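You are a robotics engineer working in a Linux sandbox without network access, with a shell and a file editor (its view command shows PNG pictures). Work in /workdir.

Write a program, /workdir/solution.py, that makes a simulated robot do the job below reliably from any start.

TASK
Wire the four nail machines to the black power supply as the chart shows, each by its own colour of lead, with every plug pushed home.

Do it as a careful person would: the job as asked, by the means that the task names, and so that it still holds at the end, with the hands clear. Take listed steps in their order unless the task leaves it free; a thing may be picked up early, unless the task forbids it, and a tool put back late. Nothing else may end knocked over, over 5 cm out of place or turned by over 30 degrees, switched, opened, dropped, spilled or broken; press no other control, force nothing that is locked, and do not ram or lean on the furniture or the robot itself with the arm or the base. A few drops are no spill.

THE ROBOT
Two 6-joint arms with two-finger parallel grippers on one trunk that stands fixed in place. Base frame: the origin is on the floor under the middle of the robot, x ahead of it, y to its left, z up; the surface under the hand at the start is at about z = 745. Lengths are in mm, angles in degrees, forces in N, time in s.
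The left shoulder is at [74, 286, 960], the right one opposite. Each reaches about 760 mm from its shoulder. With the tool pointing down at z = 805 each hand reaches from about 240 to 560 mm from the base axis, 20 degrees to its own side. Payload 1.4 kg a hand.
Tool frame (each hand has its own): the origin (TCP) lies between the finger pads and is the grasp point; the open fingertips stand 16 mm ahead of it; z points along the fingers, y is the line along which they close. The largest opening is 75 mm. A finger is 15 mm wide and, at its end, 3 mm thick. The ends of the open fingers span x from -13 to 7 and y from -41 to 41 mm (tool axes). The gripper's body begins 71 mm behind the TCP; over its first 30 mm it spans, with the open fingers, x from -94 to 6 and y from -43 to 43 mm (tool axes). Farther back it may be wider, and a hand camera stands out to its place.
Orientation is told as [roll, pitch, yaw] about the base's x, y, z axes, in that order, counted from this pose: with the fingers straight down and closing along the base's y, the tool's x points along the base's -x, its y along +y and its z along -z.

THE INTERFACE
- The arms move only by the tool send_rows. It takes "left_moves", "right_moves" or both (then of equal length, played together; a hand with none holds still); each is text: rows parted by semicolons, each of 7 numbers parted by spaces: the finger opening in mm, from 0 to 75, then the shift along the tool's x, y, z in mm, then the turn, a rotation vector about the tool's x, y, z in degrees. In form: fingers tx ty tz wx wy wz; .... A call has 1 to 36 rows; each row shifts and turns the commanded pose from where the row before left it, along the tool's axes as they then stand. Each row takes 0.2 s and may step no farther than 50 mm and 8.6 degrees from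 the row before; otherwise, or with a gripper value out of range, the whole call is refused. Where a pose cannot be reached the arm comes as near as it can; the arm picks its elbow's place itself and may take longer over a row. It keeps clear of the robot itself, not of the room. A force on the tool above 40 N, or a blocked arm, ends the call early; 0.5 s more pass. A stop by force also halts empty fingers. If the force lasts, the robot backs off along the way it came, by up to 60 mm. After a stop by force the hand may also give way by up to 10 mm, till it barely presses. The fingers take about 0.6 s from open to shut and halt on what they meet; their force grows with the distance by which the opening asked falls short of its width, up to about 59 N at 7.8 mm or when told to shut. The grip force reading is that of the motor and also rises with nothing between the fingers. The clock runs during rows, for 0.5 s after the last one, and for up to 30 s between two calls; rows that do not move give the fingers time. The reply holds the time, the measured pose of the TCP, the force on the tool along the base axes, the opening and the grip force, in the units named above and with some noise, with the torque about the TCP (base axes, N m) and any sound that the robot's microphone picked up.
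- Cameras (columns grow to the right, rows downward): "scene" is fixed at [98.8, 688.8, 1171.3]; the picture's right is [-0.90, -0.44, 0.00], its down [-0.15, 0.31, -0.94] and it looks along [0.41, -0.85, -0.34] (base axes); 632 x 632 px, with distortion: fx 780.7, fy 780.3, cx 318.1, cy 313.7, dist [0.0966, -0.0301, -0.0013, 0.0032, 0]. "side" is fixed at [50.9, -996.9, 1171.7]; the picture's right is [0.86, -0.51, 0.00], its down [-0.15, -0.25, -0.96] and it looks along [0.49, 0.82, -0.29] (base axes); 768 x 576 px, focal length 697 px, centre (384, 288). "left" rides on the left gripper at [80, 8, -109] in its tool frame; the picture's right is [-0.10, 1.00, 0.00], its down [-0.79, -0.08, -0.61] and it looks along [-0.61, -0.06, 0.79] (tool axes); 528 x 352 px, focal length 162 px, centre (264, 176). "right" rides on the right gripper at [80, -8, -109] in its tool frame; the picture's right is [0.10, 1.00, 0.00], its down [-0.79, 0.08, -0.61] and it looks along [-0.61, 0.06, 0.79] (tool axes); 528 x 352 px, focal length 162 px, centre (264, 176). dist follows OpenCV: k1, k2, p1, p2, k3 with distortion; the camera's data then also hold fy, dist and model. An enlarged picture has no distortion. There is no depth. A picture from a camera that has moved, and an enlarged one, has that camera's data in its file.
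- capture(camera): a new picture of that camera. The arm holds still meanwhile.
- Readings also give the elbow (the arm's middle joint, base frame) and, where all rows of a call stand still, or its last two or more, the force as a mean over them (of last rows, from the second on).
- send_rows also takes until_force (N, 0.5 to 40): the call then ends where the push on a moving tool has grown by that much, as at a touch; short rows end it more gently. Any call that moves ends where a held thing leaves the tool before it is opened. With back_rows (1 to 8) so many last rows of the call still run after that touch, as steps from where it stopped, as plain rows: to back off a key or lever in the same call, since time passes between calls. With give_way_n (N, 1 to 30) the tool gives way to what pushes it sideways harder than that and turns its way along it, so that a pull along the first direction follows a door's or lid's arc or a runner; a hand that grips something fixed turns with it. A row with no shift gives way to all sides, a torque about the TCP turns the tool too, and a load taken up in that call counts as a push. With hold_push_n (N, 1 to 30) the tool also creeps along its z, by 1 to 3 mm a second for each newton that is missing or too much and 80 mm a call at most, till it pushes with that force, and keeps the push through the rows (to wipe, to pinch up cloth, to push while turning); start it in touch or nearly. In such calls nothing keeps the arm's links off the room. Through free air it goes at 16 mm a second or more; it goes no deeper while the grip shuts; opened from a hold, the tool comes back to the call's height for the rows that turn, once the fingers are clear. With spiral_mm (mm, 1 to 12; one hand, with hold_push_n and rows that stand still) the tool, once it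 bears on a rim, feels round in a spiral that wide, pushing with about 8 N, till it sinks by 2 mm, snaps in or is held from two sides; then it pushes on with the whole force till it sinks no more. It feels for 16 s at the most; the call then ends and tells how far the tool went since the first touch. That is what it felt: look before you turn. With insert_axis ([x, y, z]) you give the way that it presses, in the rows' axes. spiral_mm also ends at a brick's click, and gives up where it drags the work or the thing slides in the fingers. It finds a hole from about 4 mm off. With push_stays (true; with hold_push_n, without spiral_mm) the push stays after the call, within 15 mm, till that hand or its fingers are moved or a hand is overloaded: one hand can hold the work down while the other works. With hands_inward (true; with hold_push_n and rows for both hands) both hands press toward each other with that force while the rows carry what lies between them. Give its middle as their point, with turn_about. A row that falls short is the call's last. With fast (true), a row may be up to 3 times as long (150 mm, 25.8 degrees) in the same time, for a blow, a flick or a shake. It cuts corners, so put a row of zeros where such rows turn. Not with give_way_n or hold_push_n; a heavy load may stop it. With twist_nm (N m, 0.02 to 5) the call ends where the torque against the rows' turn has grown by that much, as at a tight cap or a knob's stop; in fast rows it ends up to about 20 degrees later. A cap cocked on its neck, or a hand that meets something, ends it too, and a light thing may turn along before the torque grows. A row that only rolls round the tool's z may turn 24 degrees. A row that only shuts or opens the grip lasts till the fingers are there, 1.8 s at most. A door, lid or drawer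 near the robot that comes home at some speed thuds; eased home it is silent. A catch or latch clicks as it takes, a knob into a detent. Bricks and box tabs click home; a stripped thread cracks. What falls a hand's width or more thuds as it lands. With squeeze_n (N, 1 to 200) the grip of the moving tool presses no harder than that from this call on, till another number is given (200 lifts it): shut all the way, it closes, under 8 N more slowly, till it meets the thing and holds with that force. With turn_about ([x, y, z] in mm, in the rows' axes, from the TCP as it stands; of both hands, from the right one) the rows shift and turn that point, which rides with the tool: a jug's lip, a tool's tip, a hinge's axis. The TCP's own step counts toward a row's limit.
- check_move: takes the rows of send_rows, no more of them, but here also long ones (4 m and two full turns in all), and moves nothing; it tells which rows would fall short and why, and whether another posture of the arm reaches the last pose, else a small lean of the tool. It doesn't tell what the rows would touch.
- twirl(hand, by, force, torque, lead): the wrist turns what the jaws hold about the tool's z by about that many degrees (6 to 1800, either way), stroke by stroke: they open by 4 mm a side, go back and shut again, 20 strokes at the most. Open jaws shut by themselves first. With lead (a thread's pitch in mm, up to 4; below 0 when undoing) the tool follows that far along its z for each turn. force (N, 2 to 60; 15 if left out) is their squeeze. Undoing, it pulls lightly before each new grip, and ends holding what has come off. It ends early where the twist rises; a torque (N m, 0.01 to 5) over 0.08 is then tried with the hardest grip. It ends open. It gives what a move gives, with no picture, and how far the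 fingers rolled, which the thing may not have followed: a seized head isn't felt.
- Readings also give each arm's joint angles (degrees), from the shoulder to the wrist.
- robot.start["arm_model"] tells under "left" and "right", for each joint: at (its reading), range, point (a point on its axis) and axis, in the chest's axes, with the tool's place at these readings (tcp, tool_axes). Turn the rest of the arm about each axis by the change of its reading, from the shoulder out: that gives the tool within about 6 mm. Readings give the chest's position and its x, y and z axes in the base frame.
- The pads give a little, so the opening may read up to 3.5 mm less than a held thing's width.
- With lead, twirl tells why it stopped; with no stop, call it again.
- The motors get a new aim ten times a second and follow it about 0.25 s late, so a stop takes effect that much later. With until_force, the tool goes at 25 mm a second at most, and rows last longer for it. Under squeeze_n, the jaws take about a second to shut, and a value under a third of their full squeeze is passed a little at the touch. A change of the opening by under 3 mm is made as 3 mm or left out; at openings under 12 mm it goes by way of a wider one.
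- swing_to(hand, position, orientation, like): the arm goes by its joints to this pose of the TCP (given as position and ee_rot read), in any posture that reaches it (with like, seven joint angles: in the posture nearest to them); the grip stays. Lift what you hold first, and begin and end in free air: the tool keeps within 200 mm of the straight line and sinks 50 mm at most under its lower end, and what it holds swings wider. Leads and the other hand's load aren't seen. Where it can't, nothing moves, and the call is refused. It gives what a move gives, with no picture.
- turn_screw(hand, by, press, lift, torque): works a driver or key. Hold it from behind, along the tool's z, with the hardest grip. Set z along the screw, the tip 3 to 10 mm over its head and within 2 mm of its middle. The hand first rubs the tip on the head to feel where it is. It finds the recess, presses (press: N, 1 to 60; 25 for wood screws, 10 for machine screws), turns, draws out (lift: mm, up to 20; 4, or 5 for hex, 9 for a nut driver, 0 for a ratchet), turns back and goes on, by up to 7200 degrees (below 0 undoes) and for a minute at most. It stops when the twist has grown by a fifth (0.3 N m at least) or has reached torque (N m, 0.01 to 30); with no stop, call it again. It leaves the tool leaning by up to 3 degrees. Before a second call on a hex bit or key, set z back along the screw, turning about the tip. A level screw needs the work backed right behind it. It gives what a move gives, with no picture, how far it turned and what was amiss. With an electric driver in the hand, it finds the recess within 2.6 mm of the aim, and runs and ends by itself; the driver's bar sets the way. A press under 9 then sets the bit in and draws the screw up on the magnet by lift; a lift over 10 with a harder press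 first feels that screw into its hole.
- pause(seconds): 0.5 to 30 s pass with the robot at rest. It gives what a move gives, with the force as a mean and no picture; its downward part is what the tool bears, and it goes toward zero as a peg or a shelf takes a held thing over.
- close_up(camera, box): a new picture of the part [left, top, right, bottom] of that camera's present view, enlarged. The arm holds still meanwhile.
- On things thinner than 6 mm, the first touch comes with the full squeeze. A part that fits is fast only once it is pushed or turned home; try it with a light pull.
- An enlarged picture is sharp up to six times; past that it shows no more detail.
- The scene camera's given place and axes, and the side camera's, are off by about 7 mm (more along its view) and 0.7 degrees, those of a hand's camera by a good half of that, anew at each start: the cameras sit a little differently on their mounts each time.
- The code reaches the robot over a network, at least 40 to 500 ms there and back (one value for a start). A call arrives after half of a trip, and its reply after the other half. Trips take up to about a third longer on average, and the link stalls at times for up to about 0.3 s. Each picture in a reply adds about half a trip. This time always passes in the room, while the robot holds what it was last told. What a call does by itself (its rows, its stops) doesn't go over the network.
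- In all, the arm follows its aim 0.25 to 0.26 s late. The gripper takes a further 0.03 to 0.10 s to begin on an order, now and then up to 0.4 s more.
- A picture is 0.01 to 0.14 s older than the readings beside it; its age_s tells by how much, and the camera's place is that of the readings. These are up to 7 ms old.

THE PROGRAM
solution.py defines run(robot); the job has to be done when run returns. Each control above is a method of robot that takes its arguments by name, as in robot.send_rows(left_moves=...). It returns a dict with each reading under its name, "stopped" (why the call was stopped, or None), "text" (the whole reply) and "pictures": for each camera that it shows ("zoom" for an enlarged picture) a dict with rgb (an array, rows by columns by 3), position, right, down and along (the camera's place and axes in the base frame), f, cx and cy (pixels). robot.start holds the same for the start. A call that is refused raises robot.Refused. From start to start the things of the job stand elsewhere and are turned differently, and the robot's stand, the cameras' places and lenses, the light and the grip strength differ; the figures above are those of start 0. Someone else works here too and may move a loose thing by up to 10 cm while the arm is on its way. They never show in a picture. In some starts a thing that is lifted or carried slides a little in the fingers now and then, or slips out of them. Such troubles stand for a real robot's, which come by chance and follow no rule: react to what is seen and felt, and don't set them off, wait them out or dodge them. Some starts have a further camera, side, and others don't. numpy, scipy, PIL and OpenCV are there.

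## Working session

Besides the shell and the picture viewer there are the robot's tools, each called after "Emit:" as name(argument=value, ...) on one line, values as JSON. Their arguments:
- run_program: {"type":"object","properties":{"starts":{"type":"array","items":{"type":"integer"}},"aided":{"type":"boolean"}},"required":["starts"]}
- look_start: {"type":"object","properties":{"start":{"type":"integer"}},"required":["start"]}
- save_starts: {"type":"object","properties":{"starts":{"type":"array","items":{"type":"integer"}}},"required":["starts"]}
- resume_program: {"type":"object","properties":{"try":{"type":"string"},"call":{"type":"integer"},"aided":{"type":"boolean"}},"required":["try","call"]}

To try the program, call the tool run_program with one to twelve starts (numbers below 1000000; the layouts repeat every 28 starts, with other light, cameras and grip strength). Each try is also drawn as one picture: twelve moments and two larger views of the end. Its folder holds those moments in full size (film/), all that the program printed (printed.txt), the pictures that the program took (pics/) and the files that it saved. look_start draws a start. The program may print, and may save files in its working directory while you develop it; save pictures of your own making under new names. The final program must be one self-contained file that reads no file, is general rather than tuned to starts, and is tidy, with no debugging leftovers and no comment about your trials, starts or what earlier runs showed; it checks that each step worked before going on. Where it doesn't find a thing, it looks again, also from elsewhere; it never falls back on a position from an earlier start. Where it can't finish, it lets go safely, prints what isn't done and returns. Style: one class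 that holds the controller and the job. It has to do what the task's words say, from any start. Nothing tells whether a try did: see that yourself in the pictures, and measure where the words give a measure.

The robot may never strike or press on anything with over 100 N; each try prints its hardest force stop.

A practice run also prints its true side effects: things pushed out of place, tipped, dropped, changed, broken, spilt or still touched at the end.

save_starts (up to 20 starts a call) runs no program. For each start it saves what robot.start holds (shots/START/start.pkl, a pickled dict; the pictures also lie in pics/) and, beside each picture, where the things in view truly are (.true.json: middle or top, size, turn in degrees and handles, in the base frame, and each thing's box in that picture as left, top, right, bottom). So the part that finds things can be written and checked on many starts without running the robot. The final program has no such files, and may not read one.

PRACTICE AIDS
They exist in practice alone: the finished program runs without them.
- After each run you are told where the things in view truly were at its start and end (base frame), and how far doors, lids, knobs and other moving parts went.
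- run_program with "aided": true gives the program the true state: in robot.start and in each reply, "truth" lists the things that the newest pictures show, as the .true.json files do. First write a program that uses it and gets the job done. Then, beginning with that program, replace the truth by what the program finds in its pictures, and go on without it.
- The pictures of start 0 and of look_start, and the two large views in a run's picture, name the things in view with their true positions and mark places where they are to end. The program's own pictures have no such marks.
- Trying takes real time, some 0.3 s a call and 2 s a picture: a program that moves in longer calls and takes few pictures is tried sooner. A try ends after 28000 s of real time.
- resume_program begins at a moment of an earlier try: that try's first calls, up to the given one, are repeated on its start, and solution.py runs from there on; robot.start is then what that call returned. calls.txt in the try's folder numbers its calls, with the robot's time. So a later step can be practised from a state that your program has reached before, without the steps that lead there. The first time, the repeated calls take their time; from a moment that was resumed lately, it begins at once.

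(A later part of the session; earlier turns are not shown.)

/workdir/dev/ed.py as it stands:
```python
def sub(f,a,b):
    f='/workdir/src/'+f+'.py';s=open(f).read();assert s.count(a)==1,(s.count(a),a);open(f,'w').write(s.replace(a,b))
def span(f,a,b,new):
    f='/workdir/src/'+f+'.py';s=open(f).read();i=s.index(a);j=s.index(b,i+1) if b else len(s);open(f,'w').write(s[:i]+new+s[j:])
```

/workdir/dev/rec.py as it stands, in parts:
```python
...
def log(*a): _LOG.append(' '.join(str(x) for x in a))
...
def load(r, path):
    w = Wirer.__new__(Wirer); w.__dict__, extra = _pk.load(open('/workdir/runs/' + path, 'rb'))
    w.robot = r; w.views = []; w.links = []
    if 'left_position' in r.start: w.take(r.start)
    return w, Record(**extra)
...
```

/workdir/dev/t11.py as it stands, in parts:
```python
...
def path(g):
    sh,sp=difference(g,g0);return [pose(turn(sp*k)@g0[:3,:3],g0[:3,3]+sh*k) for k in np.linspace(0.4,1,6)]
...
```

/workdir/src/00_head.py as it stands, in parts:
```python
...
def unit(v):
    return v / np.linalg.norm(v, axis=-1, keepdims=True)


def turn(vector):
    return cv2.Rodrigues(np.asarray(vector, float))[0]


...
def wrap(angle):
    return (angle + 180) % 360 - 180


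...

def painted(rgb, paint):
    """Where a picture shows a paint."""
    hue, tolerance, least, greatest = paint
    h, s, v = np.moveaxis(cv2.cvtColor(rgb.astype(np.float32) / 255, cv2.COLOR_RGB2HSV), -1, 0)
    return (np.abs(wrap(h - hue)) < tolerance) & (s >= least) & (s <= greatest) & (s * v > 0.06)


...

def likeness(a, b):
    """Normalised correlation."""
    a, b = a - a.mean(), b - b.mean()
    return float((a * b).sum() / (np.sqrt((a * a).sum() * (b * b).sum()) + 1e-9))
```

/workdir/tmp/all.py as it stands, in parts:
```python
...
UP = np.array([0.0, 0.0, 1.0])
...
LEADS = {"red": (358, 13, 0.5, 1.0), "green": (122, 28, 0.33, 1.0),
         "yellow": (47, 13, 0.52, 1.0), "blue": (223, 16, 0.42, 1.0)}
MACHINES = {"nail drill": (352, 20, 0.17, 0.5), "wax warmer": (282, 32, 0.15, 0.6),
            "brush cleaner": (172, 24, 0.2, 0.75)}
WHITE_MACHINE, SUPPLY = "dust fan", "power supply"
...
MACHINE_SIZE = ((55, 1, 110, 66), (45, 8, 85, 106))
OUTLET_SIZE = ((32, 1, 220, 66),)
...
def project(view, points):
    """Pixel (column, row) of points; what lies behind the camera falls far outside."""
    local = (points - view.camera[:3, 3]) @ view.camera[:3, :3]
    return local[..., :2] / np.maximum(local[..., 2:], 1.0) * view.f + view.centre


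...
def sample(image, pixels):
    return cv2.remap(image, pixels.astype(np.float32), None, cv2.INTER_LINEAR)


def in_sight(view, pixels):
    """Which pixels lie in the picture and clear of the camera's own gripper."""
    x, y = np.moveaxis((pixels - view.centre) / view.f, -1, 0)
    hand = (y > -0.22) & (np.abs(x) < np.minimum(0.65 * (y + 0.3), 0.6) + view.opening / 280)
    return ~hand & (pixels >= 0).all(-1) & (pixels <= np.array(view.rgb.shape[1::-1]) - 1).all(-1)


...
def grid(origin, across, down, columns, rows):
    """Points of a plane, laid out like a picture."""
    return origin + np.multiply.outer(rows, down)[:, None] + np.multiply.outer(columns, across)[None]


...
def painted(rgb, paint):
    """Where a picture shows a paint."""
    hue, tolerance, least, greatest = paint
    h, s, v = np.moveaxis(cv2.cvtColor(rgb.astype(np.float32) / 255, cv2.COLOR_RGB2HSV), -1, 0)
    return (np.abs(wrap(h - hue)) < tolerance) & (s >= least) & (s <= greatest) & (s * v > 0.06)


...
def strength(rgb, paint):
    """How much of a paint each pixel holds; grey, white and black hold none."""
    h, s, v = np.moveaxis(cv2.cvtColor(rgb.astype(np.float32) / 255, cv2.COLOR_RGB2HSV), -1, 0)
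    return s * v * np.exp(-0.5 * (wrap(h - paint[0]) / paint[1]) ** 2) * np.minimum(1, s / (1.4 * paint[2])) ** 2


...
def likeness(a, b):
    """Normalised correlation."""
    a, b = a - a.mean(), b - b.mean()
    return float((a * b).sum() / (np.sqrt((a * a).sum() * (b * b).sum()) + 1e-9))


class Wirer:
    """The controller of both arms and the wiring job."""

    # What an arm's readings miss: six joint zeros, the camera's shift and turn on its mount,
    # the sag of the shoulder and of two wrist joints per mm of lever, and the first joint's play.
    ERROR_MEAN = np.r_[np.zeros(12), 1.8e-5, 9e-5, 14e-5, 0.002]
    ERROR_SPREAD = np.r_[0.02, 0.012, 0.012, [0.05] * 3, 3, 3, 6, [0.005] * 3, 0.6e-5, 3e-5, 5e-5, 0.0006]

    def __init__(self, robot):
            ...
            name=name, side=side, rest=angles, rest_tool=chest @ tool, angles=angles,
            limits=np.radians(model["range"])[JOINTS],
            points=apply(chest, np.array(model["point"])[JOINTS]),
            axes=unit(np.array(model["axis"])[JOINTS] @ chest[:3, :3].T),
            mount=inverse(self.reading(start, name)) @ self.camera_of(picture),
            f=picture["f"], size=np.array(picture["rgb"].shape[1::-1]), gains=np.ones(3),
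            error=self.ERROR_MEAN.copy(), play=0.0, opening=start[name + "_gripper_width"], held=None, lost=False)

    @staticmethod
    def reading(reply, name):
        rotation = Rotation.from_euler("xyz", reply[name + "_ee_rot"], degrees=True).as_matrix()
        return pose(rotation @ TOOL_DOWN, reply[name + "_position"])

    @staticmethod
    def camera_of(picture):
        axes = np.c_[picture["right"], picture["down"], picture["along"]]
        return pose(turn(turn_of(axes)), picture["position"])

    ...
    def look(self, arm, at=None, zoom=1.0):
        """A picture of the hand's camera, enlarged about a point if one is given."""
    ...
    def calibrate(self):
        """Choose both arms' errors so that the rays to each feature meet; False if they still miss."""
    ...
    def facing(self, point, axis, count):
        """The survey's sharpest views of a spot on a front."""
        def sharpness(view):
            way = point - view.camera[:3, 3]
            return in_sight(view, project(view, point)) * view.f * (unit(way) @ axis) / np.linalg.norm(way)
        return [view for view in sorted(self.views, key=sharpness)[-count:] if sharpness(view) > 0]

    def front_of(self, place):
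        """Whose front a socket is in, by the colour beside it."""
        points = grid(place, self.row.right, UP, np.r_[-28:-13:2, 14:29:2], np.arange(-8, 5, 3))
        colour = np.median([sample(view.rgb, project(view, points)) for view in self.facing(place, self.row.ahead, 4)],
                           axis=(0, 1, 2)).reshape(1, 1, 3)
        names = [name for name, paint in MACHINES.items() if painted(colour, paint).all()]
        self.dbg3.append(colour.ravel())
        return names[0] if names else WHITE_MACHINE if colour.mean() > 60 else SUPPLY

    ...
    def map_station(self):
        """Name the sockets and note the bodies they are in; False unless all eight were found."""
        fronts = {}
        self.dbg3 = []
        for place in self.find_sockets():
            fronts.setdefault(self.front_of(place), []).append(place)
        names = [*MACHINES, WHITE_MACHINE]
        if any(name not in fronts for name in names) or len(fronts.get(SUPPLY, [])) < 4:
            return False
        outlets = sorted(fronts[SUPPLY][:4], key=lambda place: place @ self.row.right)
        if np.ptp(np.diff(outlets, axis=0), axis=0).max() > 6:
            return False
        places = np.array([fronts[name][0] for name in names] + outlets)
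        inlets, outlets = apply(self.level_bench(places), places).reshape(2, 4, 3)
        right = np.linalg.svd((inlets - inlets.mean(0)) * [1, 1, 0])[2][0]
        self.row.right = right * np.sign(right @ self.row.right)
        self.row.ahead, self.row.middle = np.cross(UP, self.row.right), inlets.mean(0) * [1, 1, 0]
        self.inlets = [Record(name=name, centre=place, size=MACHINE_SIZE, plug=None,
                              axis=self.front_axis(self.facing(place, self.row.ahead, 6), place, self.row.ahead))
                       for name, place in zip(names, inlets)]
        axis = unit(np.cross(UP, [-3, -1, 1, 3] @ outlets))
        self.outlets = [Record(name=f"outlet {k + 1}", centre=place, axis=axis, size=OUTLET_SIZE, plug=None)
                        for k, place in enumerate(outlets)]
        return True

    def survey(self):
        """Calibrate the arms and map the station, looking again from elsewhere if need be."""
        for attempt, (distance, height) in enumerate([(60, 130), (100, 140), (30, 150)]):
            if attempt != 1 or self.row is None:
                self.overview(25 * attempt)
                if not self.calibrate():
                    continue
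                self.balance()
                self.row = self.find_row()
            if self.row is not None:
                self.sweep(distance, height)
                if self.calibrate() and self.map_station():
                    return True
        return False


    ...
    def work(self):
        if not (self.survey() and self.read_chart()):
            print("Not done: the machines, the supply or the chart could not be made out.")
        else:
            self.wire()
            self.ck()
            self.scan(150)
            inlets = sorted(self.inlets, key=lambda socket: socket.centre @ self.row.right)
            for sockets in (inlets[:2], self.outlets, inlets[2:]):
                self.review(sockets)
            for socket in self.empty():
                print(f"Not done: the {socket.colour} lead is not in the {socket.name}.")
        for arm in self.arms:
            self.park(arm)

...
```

View /workdir/tmp/m0.png

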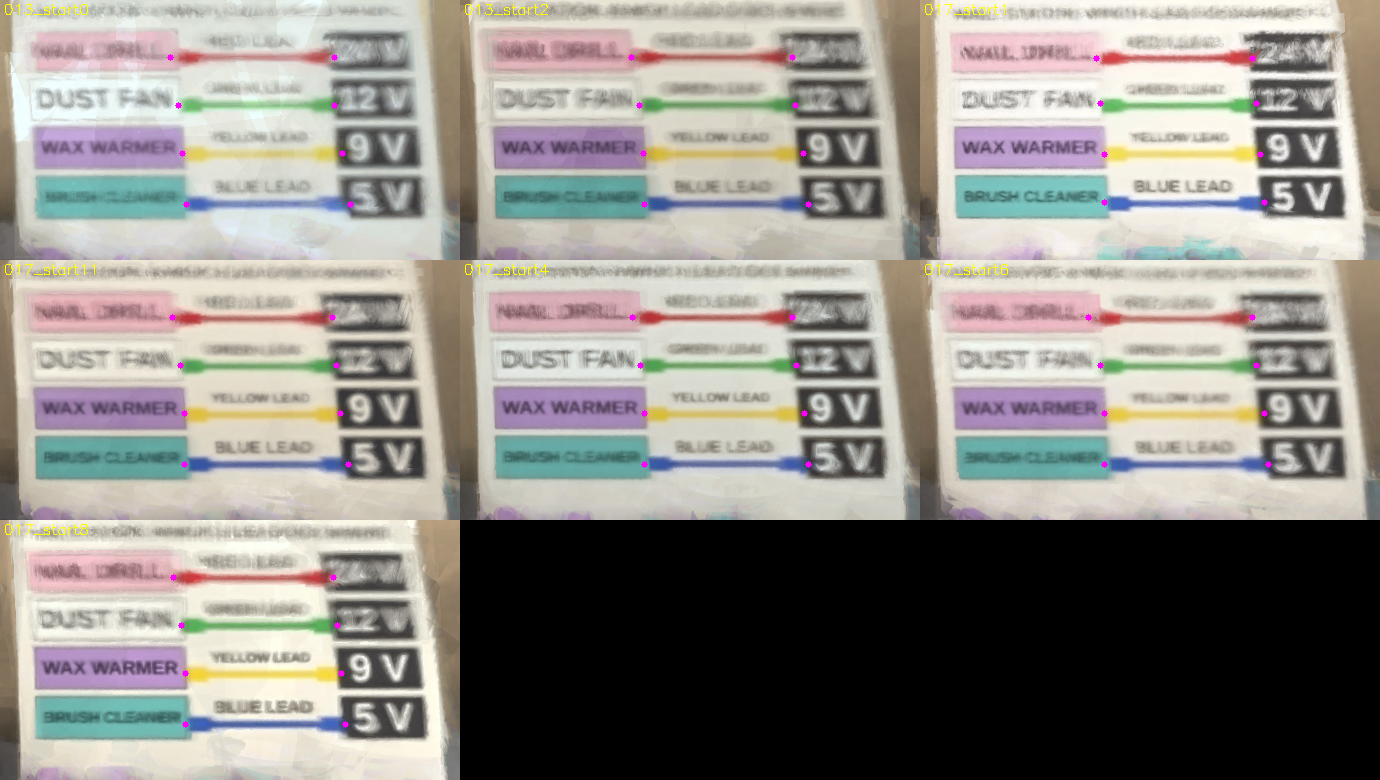

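```bash
cd /workdir && export OMP_NUM_THREADS=1 OPENBLAS_NUM_THREADS=1; cat > src/25_chart.py <<'E'
    # ---- the chart

    def find_chart(self):
        """Both ends of each lead drawn on the chart, from the plane behind the row on which the views agree best."""
        row, best = self.row, None
        views = [view for view in self.views if view.f < 1.1 * view.arm.f]
        paints = [np.dstack([strength(view.rgb, paint) for paint in LEADS.values()]) for view in views]
        for depth, lean in product(range(120, 400, 8), (0, 0.12, 0.24, 0.36)):
            points = grid(row.middle + depth * row.ahead + 150 * UP, row.right, -UP - lean * row.ahead,
                          np.arange(-700, 700, 4), np.arange(-201, 111, 3))
            seen, votes = 2, 0
            for view, paint in zip(views, paints):
                pixels = project(view, points)
                clear = in_sight(view, pixels)[..., None]
                seen, votes = seen + clear, votes + np.minimum(1, sample(paint, pixels) / 0.25) * clear
            shares = votes / seen
            strokes = np.maximum(0, shares - np.maximum(np.roll(shares, 5, 0), np.roll(shares, -5, 0)))
            scores = ndimage.uniform_filter(strokes ** 2, (7, 41, 1)).max(0).prod(1)
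            if best is None or scores.max() > best[0]:
                best = scores.max(), scores.argmax(), points, ndimage.uniform_filter1d(strokes, 5, axis=1), depth, lean
        _, column, points, strokes, depth, lean = best
        self.log("chart", strokes[:, column].max(0), depth, lean)
        ends = {}
        for colour, drawn in zip(LEADS, np.moveaxis(strokes, 2, 0)):
            height = drawn[:, column].argmax()
            pieces = ndimage.label(drawn[height] > 0.4 * drawn[height, column])[0]
            stroke = points[height, pieces == pieces[column]]
            if drawn[height, column] < 0.12 or len(stroke) < 20:
                return None
            ends[colour] = stroke[[0, -1]]
        return ends

    @staticmethod
    def lettering(view, points):
        """The light writing in the dark field that a view shows on a patch, cropped and in a standard size."""
        pixels = project(view, points)
        grey = cv2.cvtColor(sample(view.rgb, pixels), cv2.COLOR_RGB2GRAY)
        light = grey > cv2.threshold(grey, 0, 1, cv2.THRESH_OTSU)[0]
        pieces, count = ndimage.label(light & ndimage.binary_fill_holes(~light))
        heights = np.array([0] + [rows.stop - rows.start for rows, _ in ndimage.find_objects(pieces)])
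        if not count or not in_sight(view, pixels).all():
            return np.zeros((20, 48))
        left, top, width, height = cv2.boundingRect((heights[pieces] > 0.6 * heights.max()).astype(np.uint8))
        text = cv2.resize(grey[top:top + height, left:left + width], (48, 20), interpolation=cv2.INTER_AREA)
        return cv2.GaussianBlur(text.astype(float), (0, 0), 0.8)

    @staticmethod
    def assign(sockets, fits):
        """Give each socket the lead that suits it, from a table of lead by socket; False if that is in doubt."""
        def total(order):
            return fits[range(len(order)), order].sum()

        second, best = sorted(permutations(range(len(sockets))), key=total)[-2:]
        for colour, k in zip(LEADS, best):
            sockets[k].colour = colour
        print(best, round(total(best) - total(second), 2), fits[range(4), best])
        return total(best) - total(second) > 0.03 and fits[range(len(best)), best].min() > 0.5

    def read_chart(self):
        """Note at each socket the colour of its lead; False if the chart can't be found or read for certain."""
        row, ends = self.row, self.find_chart()
        if ends is None:
            return False
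        names = [self.owner(grid(left, row.right, UP, np.arange(-100, -20, 3), np.arange(-8, 21, 2)))
                 for left, _ in ends.values()]
        if not self.assign(self.inlets, np.array([[float(name == inlet.name) for inlet in self.inlets] for name in names])):
            return False
        labels = [[self.lettering(view, grid(outlet.centre, np.cross(outlet.axis, UP), -UP,
                                             np.arange(-23, 23, 0.4), np.arange(-31, -10, 0.4)))
                   for view in self.facing(outlet.centre + 30 * UP, outlet.axis, 4)] for outlet in self.outlets]
        boxes = [grid(right, row.right, -UP, np.arange(-20, 100, 0.7), np.arange(-34, 22, 0.7)) for _, right in ends.values()]
        middle, corners = np.mean(boxes, axis=(0, 1, 2)), np.array(boxes)[:, ::10, ::10]
        views = [view for view in self.facing(middle, row.ahead, 30) if in_sight(view, project(view, corners)).all()]
        for stand in views[:-5:-1]:
            self.go(stand.arm, stand.tool)
            view = self.look(stand.arm, middle, 2.5)
            texts = [self.lettering(view, box) for box in boxes]
            if self.assign(self.outlets, np.array([[max(likeness(text, label) for label in own) for own in labels]
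                                                   for text in texts])):
                return True
        return False

E
python3 - <<'E'
import sys; sys.path.insert(0,'dev')
from ed import *
span('20_survey','    def front_of','    @staticmethod\n    def front_axis','''    def owner(self, points):
        """Whose colour a patch on a front or on the chart has."""
        views = self.facing(points.mean((0, 1)), self.row.ahead, 4)
        if not views:
            return None
        colour = np.median([sample(view.rgb, project(view, points)) for view in views], axis=(0, 1, 2)).reshape(1, 1, 3)
        names = [name for name, paint in MACHINES.items() if painted(colour, paint).all()]
        self.dbg3.append(colour.ravel())
        return names[0] if names else WHITE_MACHINE if colour.mean() > 60 else SUPPLY

''')
sub('20_survey','''            fronts.setdefault(self.front_of(place), []).append(place)''','''            beside = grid(place, self.row.right, UP, np.r_[-28:-13:2, 14:29:2], np.arange(-8, 5, 3))
            fronts.setdefault(self.owner(beside), []).append(place)''')
sub('20_survey','size=MACHINE_SIZE, plug=None,','size=MACHINE_SIZE, plug=None, regrips=0,')
sub('20_survey','size=OUTLET_SIZE, plug=None)','size=OUTLET_SIZE, plug=None, regrips=0)')
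sub('20_survey','if self.calibrate() and self.map_station():','if self.calibrate() and self.map_station() and self.read_chart():')
sub('20_survey','Calibrate the arms and map the station,','Calibrate the arms, map the station and read the chart,')
sub('50_act','if not (self.survey() and self.read_chart()):','if not self.survey():')
E
cat > dev/t17.py <<'E'
from replay import *
I,L=[],[]
let=Wirer.lettering
for f in sorted(glob.glob('tmp/sv_*.pkl'))[int(sys.argv[1])::2]:
    w=Wirer.__new__(Wirer);w.__dict__=pickle.load(open(f,'rb'));T=[];w.dbg3=[]
    def go(a,t): w.cur=[v for v in w.views if v.tool is t][0]
    w.go=go;w.look=lambda *a:w.cur;w.lettering=lambda *a:(T.append(let(*a)),T[-1])[1]
    print(f[7:-4],w.read_chart(),cv2.cvtColor(np.array([w.dbg3],np.float32)/255,cv2.COLOR_RGB2HSV)[0,:,:2].ravel())
    I.append(np.hstack([np.pad(t/(t.max()+1)*255,1) for t in (T+[T[0]*0]*9)[:24]]))
cv2.imwrite(f'tmp/m{sys.argv[1]}.png',np.vstack(I))
E
python3 dev/t17.py 0 > tmp/o0 2>&1 & python3 dev/t17.py 1 > tmp/o1 2>&1; wait; cat tmp/o0 tmp/o1 | grep -v "^(0, 3, 1, 2) 2.0" | sed 's/  */ /g'; python3 -c "
import cv2,numpy as np
cv2.imwrite('tmp/m.png',np.vstack([cv2.imread('tmp/m0.png'),cv2.imread('tmp/m1.png')]))"
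```

```text
chart [0.28 0.3 0.28 0.3 ] 224 0.36
(3, 0, 1, 2) 0.0 [1. 0. 1. 1.]
013_start0 False [346.09 0.17 153.33 0.04 277.14 0.26 175.38 0.41]
Traceback (most recent call last):
 File "/workdir/dev/t17.py", line 9, in <module>
 I.append(np.hstack([np.pad(t/(t.max()+1)*255,1) for t in (T+[T[0]*0]*9)[:24]]))
 ~^^^
IndexError: list index out of range
chart [0.55 0.39 0.55 0.4 ] 216 0.36
(3, 2, 1, 0) 0.17 [0.8 0.75 0.69 0.63]
013_start1 True [350.34 0.19 45. 0.03 280. 0.25 175.07 0.4 ]
chart [0.47 0.44 0.43 0.3 ] 224 0.36
(3, 2, 1, 0) 0.11 [0.75 0.81 0.71 0.62]
013_start3 True [349.5 0.21 96. 0.02 276. 0.24 177.27 0.38]
chart [0.47 0.54 0.6 0.42] 216 0.36
(3, 2, 1, 0) 0.04 [0.41 0.45 0.24 0. ]
(3, 2, 1, 0) 0.03 [0.33 0.35 0.13 0.03]
(3, 2, 0, 1) 0.03 [0.5 0.34 0.19 0. ]
(1, 2, 3, 0) 0.03 [0.11 0.29 0.31 0.11]
017_start10 False [348.84 0.21 60. 0.03 280.98 0.27 172.13 0.42]
chart [0.52 0.49 0.48 0.41] 224 0.36
(3, 2, 1, 0) 0.17 [0.67 0.64 0.64 0.56]
017_start12 True [350.2 0.22 38.18 0.05 280.41 0.27 173.91 0.41]
chart [0.61 0.61 0.39 0.55] 224 0.36
(3, 0, 1, 2) 0.0 [1. 0. 1. 1.]
017_start5 False [341.54 0.12 211.43 0.05 275.45 0.23 178.64 0.36]
Traceback (most recent call last):
 File "/workdir/dev/t17.py", line 9, in <module>
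 I.append(np.hstack([np.pad(t/(t.max()+1)*255,1) for t in (T+[T[0]*0]*9)[:24]]))
 ~^^^
IndexError: list index out of range
```

View /workdir/tmp/m.png

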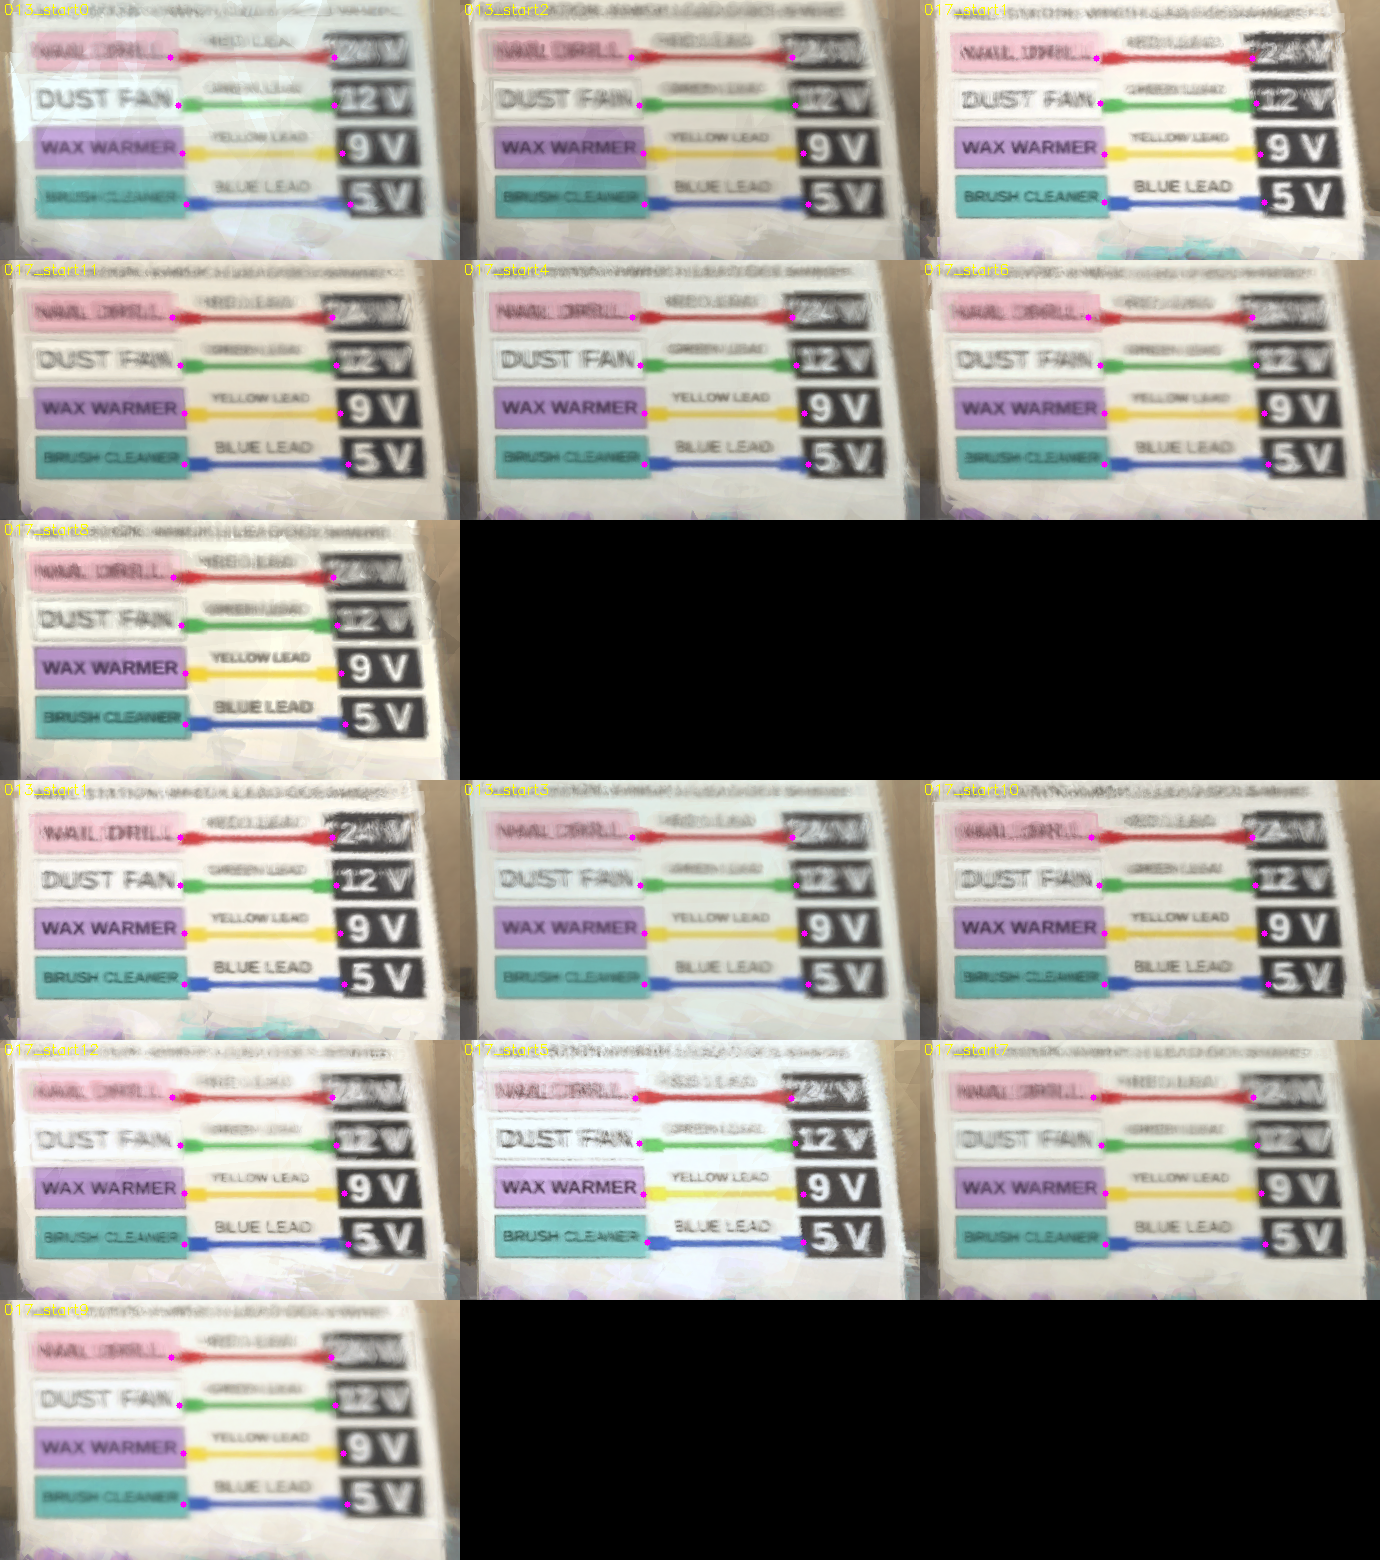

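```bash
cd /workdir && export OMP_NUM_THREADS=1 OPENBLAS_NUM_THREADS=1; python3 - <<'E'
import sys; sys.path.insert(0,'dev')
from ed import *
span('20_survey','    def owner','    @staticmethod\n    def front_axis','''    def tint(self, points):
        """The colour of an upright patch, as a picture of one pixel."""
        patches = [sample(view.rgb, project(view, points)) for view in self.facing(points[0, 0], self.row.ahead, 4)]
        return np.median(patches or np.zeros((1, 1, 1, 3)), axis=(0, 1, 2)).reshape(1, 1, 3)

    def front_of(self, place):
        """Whose front a socket is in, by the colour beside it."""
        colour = self.tint(grid(place, self.row.right, UP, np.r_[-28:-13:2, 14:29:2], np.arange(-8, 5, 3)))
        names = [name for name, paint in MACHINES.items() if painted(colour, paint).all()]
        return names[0] if names else WHITE_MACHINE if colour.mean() > 60 else SUPPLY

'''.replace('points[0, 0]','points.mean((0, 1))'))
sub('20_survey','''            beside = grid(place, self.row.right, UP, np.r_[-28:-13:2, 14:29:2], np.arange(-8, 5, 3))
            fronts.setdefault(self.owner(beside), []).append(place)''','''            fronts.setdefault(self.front_of(place), []).append(place)''')
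sub('20_survey','        self.dbg3 = []\n','')
sub('00_head','''def painted(rgb, paint):''','''def hsv(rgb):
    return np.moveaxis(cv2.cvtColor(rgb.astype(np.float32) / 255, cv2.COLOR_RGB2HSV), -1, 0)


def painted(rgb, paint):''')
s=open('src/00_head.py').read().replace('h, s, v = np.moveaxis(cv2.cvtColor(rgb.astype(np.float32) / 255, cv2.COLOR_RGB2HSV), -1, 0)','h, s, v = hsv(rgb)');open('src/00_head.py','w').write(s)
sub('25_chart','''        for depth, lean in product(range(120, 400, 8), (0, 0.12, 0.24, 0.36)):
            points = grid(row.middle + depth * row.ahead + 150 * UP, row.right, -UP - lean * row.ahead,
''','''        for depth, lean in product(range(120, 400, 10), range(0, 41, 10)):
            down = turn(-np.radians(lean) * row.right) @ -UP
            points = grid(row.middle + depth * row.ahead + 150 * UP, row.right, down,
''')
sub('25_chart','''            ends[colour] = stroke[[0, -1]]
        return ends
''','''            ends[colour] = stroke[[0, -1]]
        return Record(down=unit(points[1, 0] - points[0, 0]), ends=ends.values())
''')
span('25_chart','    @staticmethod\n    def lettering','    @staticmethod\n    def assign','''    @staticmethod
    def lettering(view, points):
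        """The light writing that a view shows in a dark box on a patch, cut out with a small margin; or None."""
        grey = cv2.cvtColor(sample(view.rgb, project(view, points)), cv2.COLOR_RGB2GRAY)
        light = grey > cv2.threshold(grey, 0, 1, cv2.THRESH_OTSU)[0]
        writing = ndimage.binary_opening(light & ndimage.binary_fill_holes(~light))
        left, top, width, height = cv2.boundingRect(ndimage.binary_dilation(writing, iterations=4).astype(np.uint8))
        return grey[top:top + height, left:left + width] if 20 < height < width < 3 * height else None

    def label_fit(self, text, outlet):
        """How well some writing, in any size, matches the label over an outlet."""
        if text is None:
            return 0.0
        points = grid(outlet.centre, np.cross(outlet.axis, UP), -UP, np.arange(-30, 30, 0.4), np.arange(-34, -7, 0.4))
        labels = [cv2.cvtColor(sample(view.rgb, project(view, points)), cv2.COLOR_RGB2GRAY)
                  for view in self.facing(outlet.centre + 30 * UP, outlet.axis, 4)]
        sizes = [(round(rows * stretch * text.shape[1] / text.shape[0]), rows)
                 for rows, stretch in product(range(24, 45), (0.9, 1.0, 1.1))]
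        return max((cv2.matchTemplate(label, cv2.resize(text, size), cv2.TM_CCOEFF_NORMED).max()
                    for label, size in product(labels, sizes)), default=0.0)

''')
span('25_chart','    def read_chart',None,'''    def read_chart(self):
        """Note at each socket the colour of its lead; False if the chart can't be found or read for certain."""
        row, chart, fits = self.row, self.find_chart(), []
        if chart is None:
            return False
        for left, _ in chart.ends:
            name_box = grid(left, row.right, chart.down, np.arange(-100, -20, 3), np.arange(-20, 9, 2))
            hue, saturation, _ = hsv(self.tint(name_box)).ravel()
            fits.append([np.exp(-(wrap(hue - MACHINES[inlet.name][0]) / 50) ** 2) * min(1, saturation / 0.15)
                         if inlet.name in MACHINES else 1 - 3 * saturation for inlet in self.inlets])
        if not self.assign(self.inlets, np.array(fits), 0.2):
            return False
        boxes = np.array([grid(right, row.right, chart.down, np.arange(-20, 100, 0.7), np.arange(-34, 22, 0.7))
                          for _, right in chart.ends])
        middle = boxes.mean((0, 1, 2))
        stands = [view for view in self.facing(middle, row.ahead, 30)
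                  if in_sight(view, project(view, boxes[:, ::10, ::10])).all()]
        for stand in stands[:-5:-1]:
            self.go(stand.arm, stand.tool)
            view = self.look(stand.arm, middle, 2)
            texts = [self.lettering(view, box) for box in boxes]
            fits = np.array([[self.label_fit(text, outlet) for outlet in self.outlets] for text in texts])
            if self.assign(self.outlets, fits, 0.6):
                return True
        return False

''')
sub('25_chart','def assign(sockets, fits):','def assign(sockets, fits, least):')
sub('25_chart','.min() > 0.5','.min() > least')
span('00_head','def likeness','class Wirer','')
E
cat > dev/t17.py <<'E'
from replay import *
for f in sorted(glob.glob('tmp/sv_*.pkl'))[int(sys.argv[1])::2]:
    w=Wirer.__new__(Wirer);w.__dict__=pickle.load(open(f,'rb'))
    def go(a,t): w.cur=[v for v in w.views if v.tool is t][0]
    w.go=go;w.look=lambda *a:w.cur
    print(f[7:-4],w.read_chart(),'#')
E
python3 dev/t17.py 0 > tmp/o0 2>&1 & python3 dev/t17.py 1 > tmp/o1 2>&1; wait; cat tmp/o0 tmp/o1 | tr '\n#' ' \n' | sed 's/  */ /g; s/, //g'
```

```text
chart [0.32 0.34 0.28 0.35] 220 30 (0312) 1.35 [0.99 0.87 0.99 1. ] (3210) 0.13 [0.97 0.98 0.99 0.98] 013_start0 True 
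 chart [0.53 0.43 0.58 0.24] 220 30 (0312) 1.45 [1. 0.83 1. 1. ] (3210) 0.13 [0.97 0.96 0.99 0.98] 013_start2 True 
 chart [0.57 0.44 0.57 0.4 ] 220 30 (0312) 1.39 [0.99 0.9 1. 1. ] (3210) 0.19 [0.96 0.97 0.98 0.98] 017_start1 True 
 chart [0.46 0.43 0.61 0.41] 220 30 (0312) 1.23 [1. 0.72 1. 1. ] (3210) 0.16 [0.97 0.96 0.99 0.98] 017_start11 True 
 chart [0.56 0.49 0.58 0.33] 220 30 (0312) 1.52 [0.99 0.9 0.99 1. ] (3210) 0.12 [0.91 0.93 0.95 0.94] 017_start4 True 
 chart [0.4 0.43 0.59 0.36] 220 30 (0312) 1.34 [1. 0.81 0.99 1. ] (3210) 0.14 [0.97 0.98 0.98 0.98] 017_start6 True 
 chart [0.62 0.57 0.69 0.51] 220 30 (0312) 1.46 [1. 0.93 1. 1. ] (3210) 0.19 [0.97 0.98 0.99 0.98] 017_start8 True 
 chart [0.57 0.48 0.58 0.39] 220 30 (0312) 1.41 [0.99 0.91 1. 0.99] (3210) 0.18 [0.97 0.97 0.97 0.97] 013_start1 True 
 chart [0.53 0.48 0.46 0.38] 220 30 (0312) 1.51 [1. 0.93 0.98 0.99] (3210) 0.16 [0.98 0.98 0.99 0.99] 013_start3 True 
 chart [0.65 0.57 0.62 0.4 ] 220 30 (0312) 1.48 [1. 0.9 1. 1. ] (3210) 0.12 [0.93 0.95 0.94 0.93] 017_start10 True 
 chart [0.54 0.49 0.5 0.43] 220 30 (0312) 1.28 [0.99 0.84 1. 1. ] (3210) 0.19 [0.97 0.97 0.98 0.98] 017_start12 True 
 chart [0.72 0.57 0.38 0.68] 220 30 (0312) 0.99 [0.75 0.86 0.98 0.99] (3210) 0.2 [0.91 0.92 0.94 0.95] 017_start5 True 
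 chart [0.51 0.45 0.51 0.35] 220 30 (0312) 1.52 [1. 0.91 1. 1. ] (3210) 0.19 [0.97 0.97 0.99 0.99] 017_start7 True 
 chart [0.41 0.35 0.44 0.16] 220 30 (0312) 1.53 [0.99 0.92 0.99 1. ] (3210) 0.14 [0.98 0.98 0.99 0.99] 017_start9 True 
 Traceback (most recent call last):
  File "<stdin>", line 86, in <module>
  File "/workdir/dev/ed.py", line 4, in span
    f='/workdir/src/'+f+'.py';s=open(f).read();i=s.index(a);j=s.index(b,i+1) if b else len(s);open(f,'w').write(s[:i]+new+s[j:])
                                                              ~~~~~~~^^^^^^^
ValueError: substring not found
```

```bash
cd /workdir && export OMP_NUM_THREADS=1 OPENBLAS_NUM_THREADS=1; tail -n 12 src/00_head.py; head -n 5 src/10_arm.py; sed -n '/def inspect/,$p' src/50_act.py | head -5
```

```text
    if not 0 < index < len(values) - 1:
        return float(index)
    before, top, after = values[index - 1:index + 2]
    return index + 0.5 * (after - before) / max(2 * top - before - after, 1e-9)


def likeness(a, b):
    """Normalised correlation."""
    a, b = a - a.mean(), b - b.mean()
    return float((a * b).sum() / (np.sqrt((a * a).sum() * (b * b).sum()) + 1e-9))


class Wirer:
    """The controller of both arms and the wiring job."""

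    # What an arm's readings miss: six joint zeros, the camera's shift and turn on its mount,
    # the sag of the shoulder and of two wrist joints per mm of lever, and the first joint's play.
    def inspect(self, arm, socket, roll):
        """Measure the held plug and the socket in one picture through the fingers; False if either is not seen."""
        aside = 0.35 * (arm.mount[1, 3] + arm.error[7])
        for gap, drop in ((28, 10), (20, 8), (36, 14), (14, 8)):
            goal = self.presenting(arm.held, socket, roll, gap)
```

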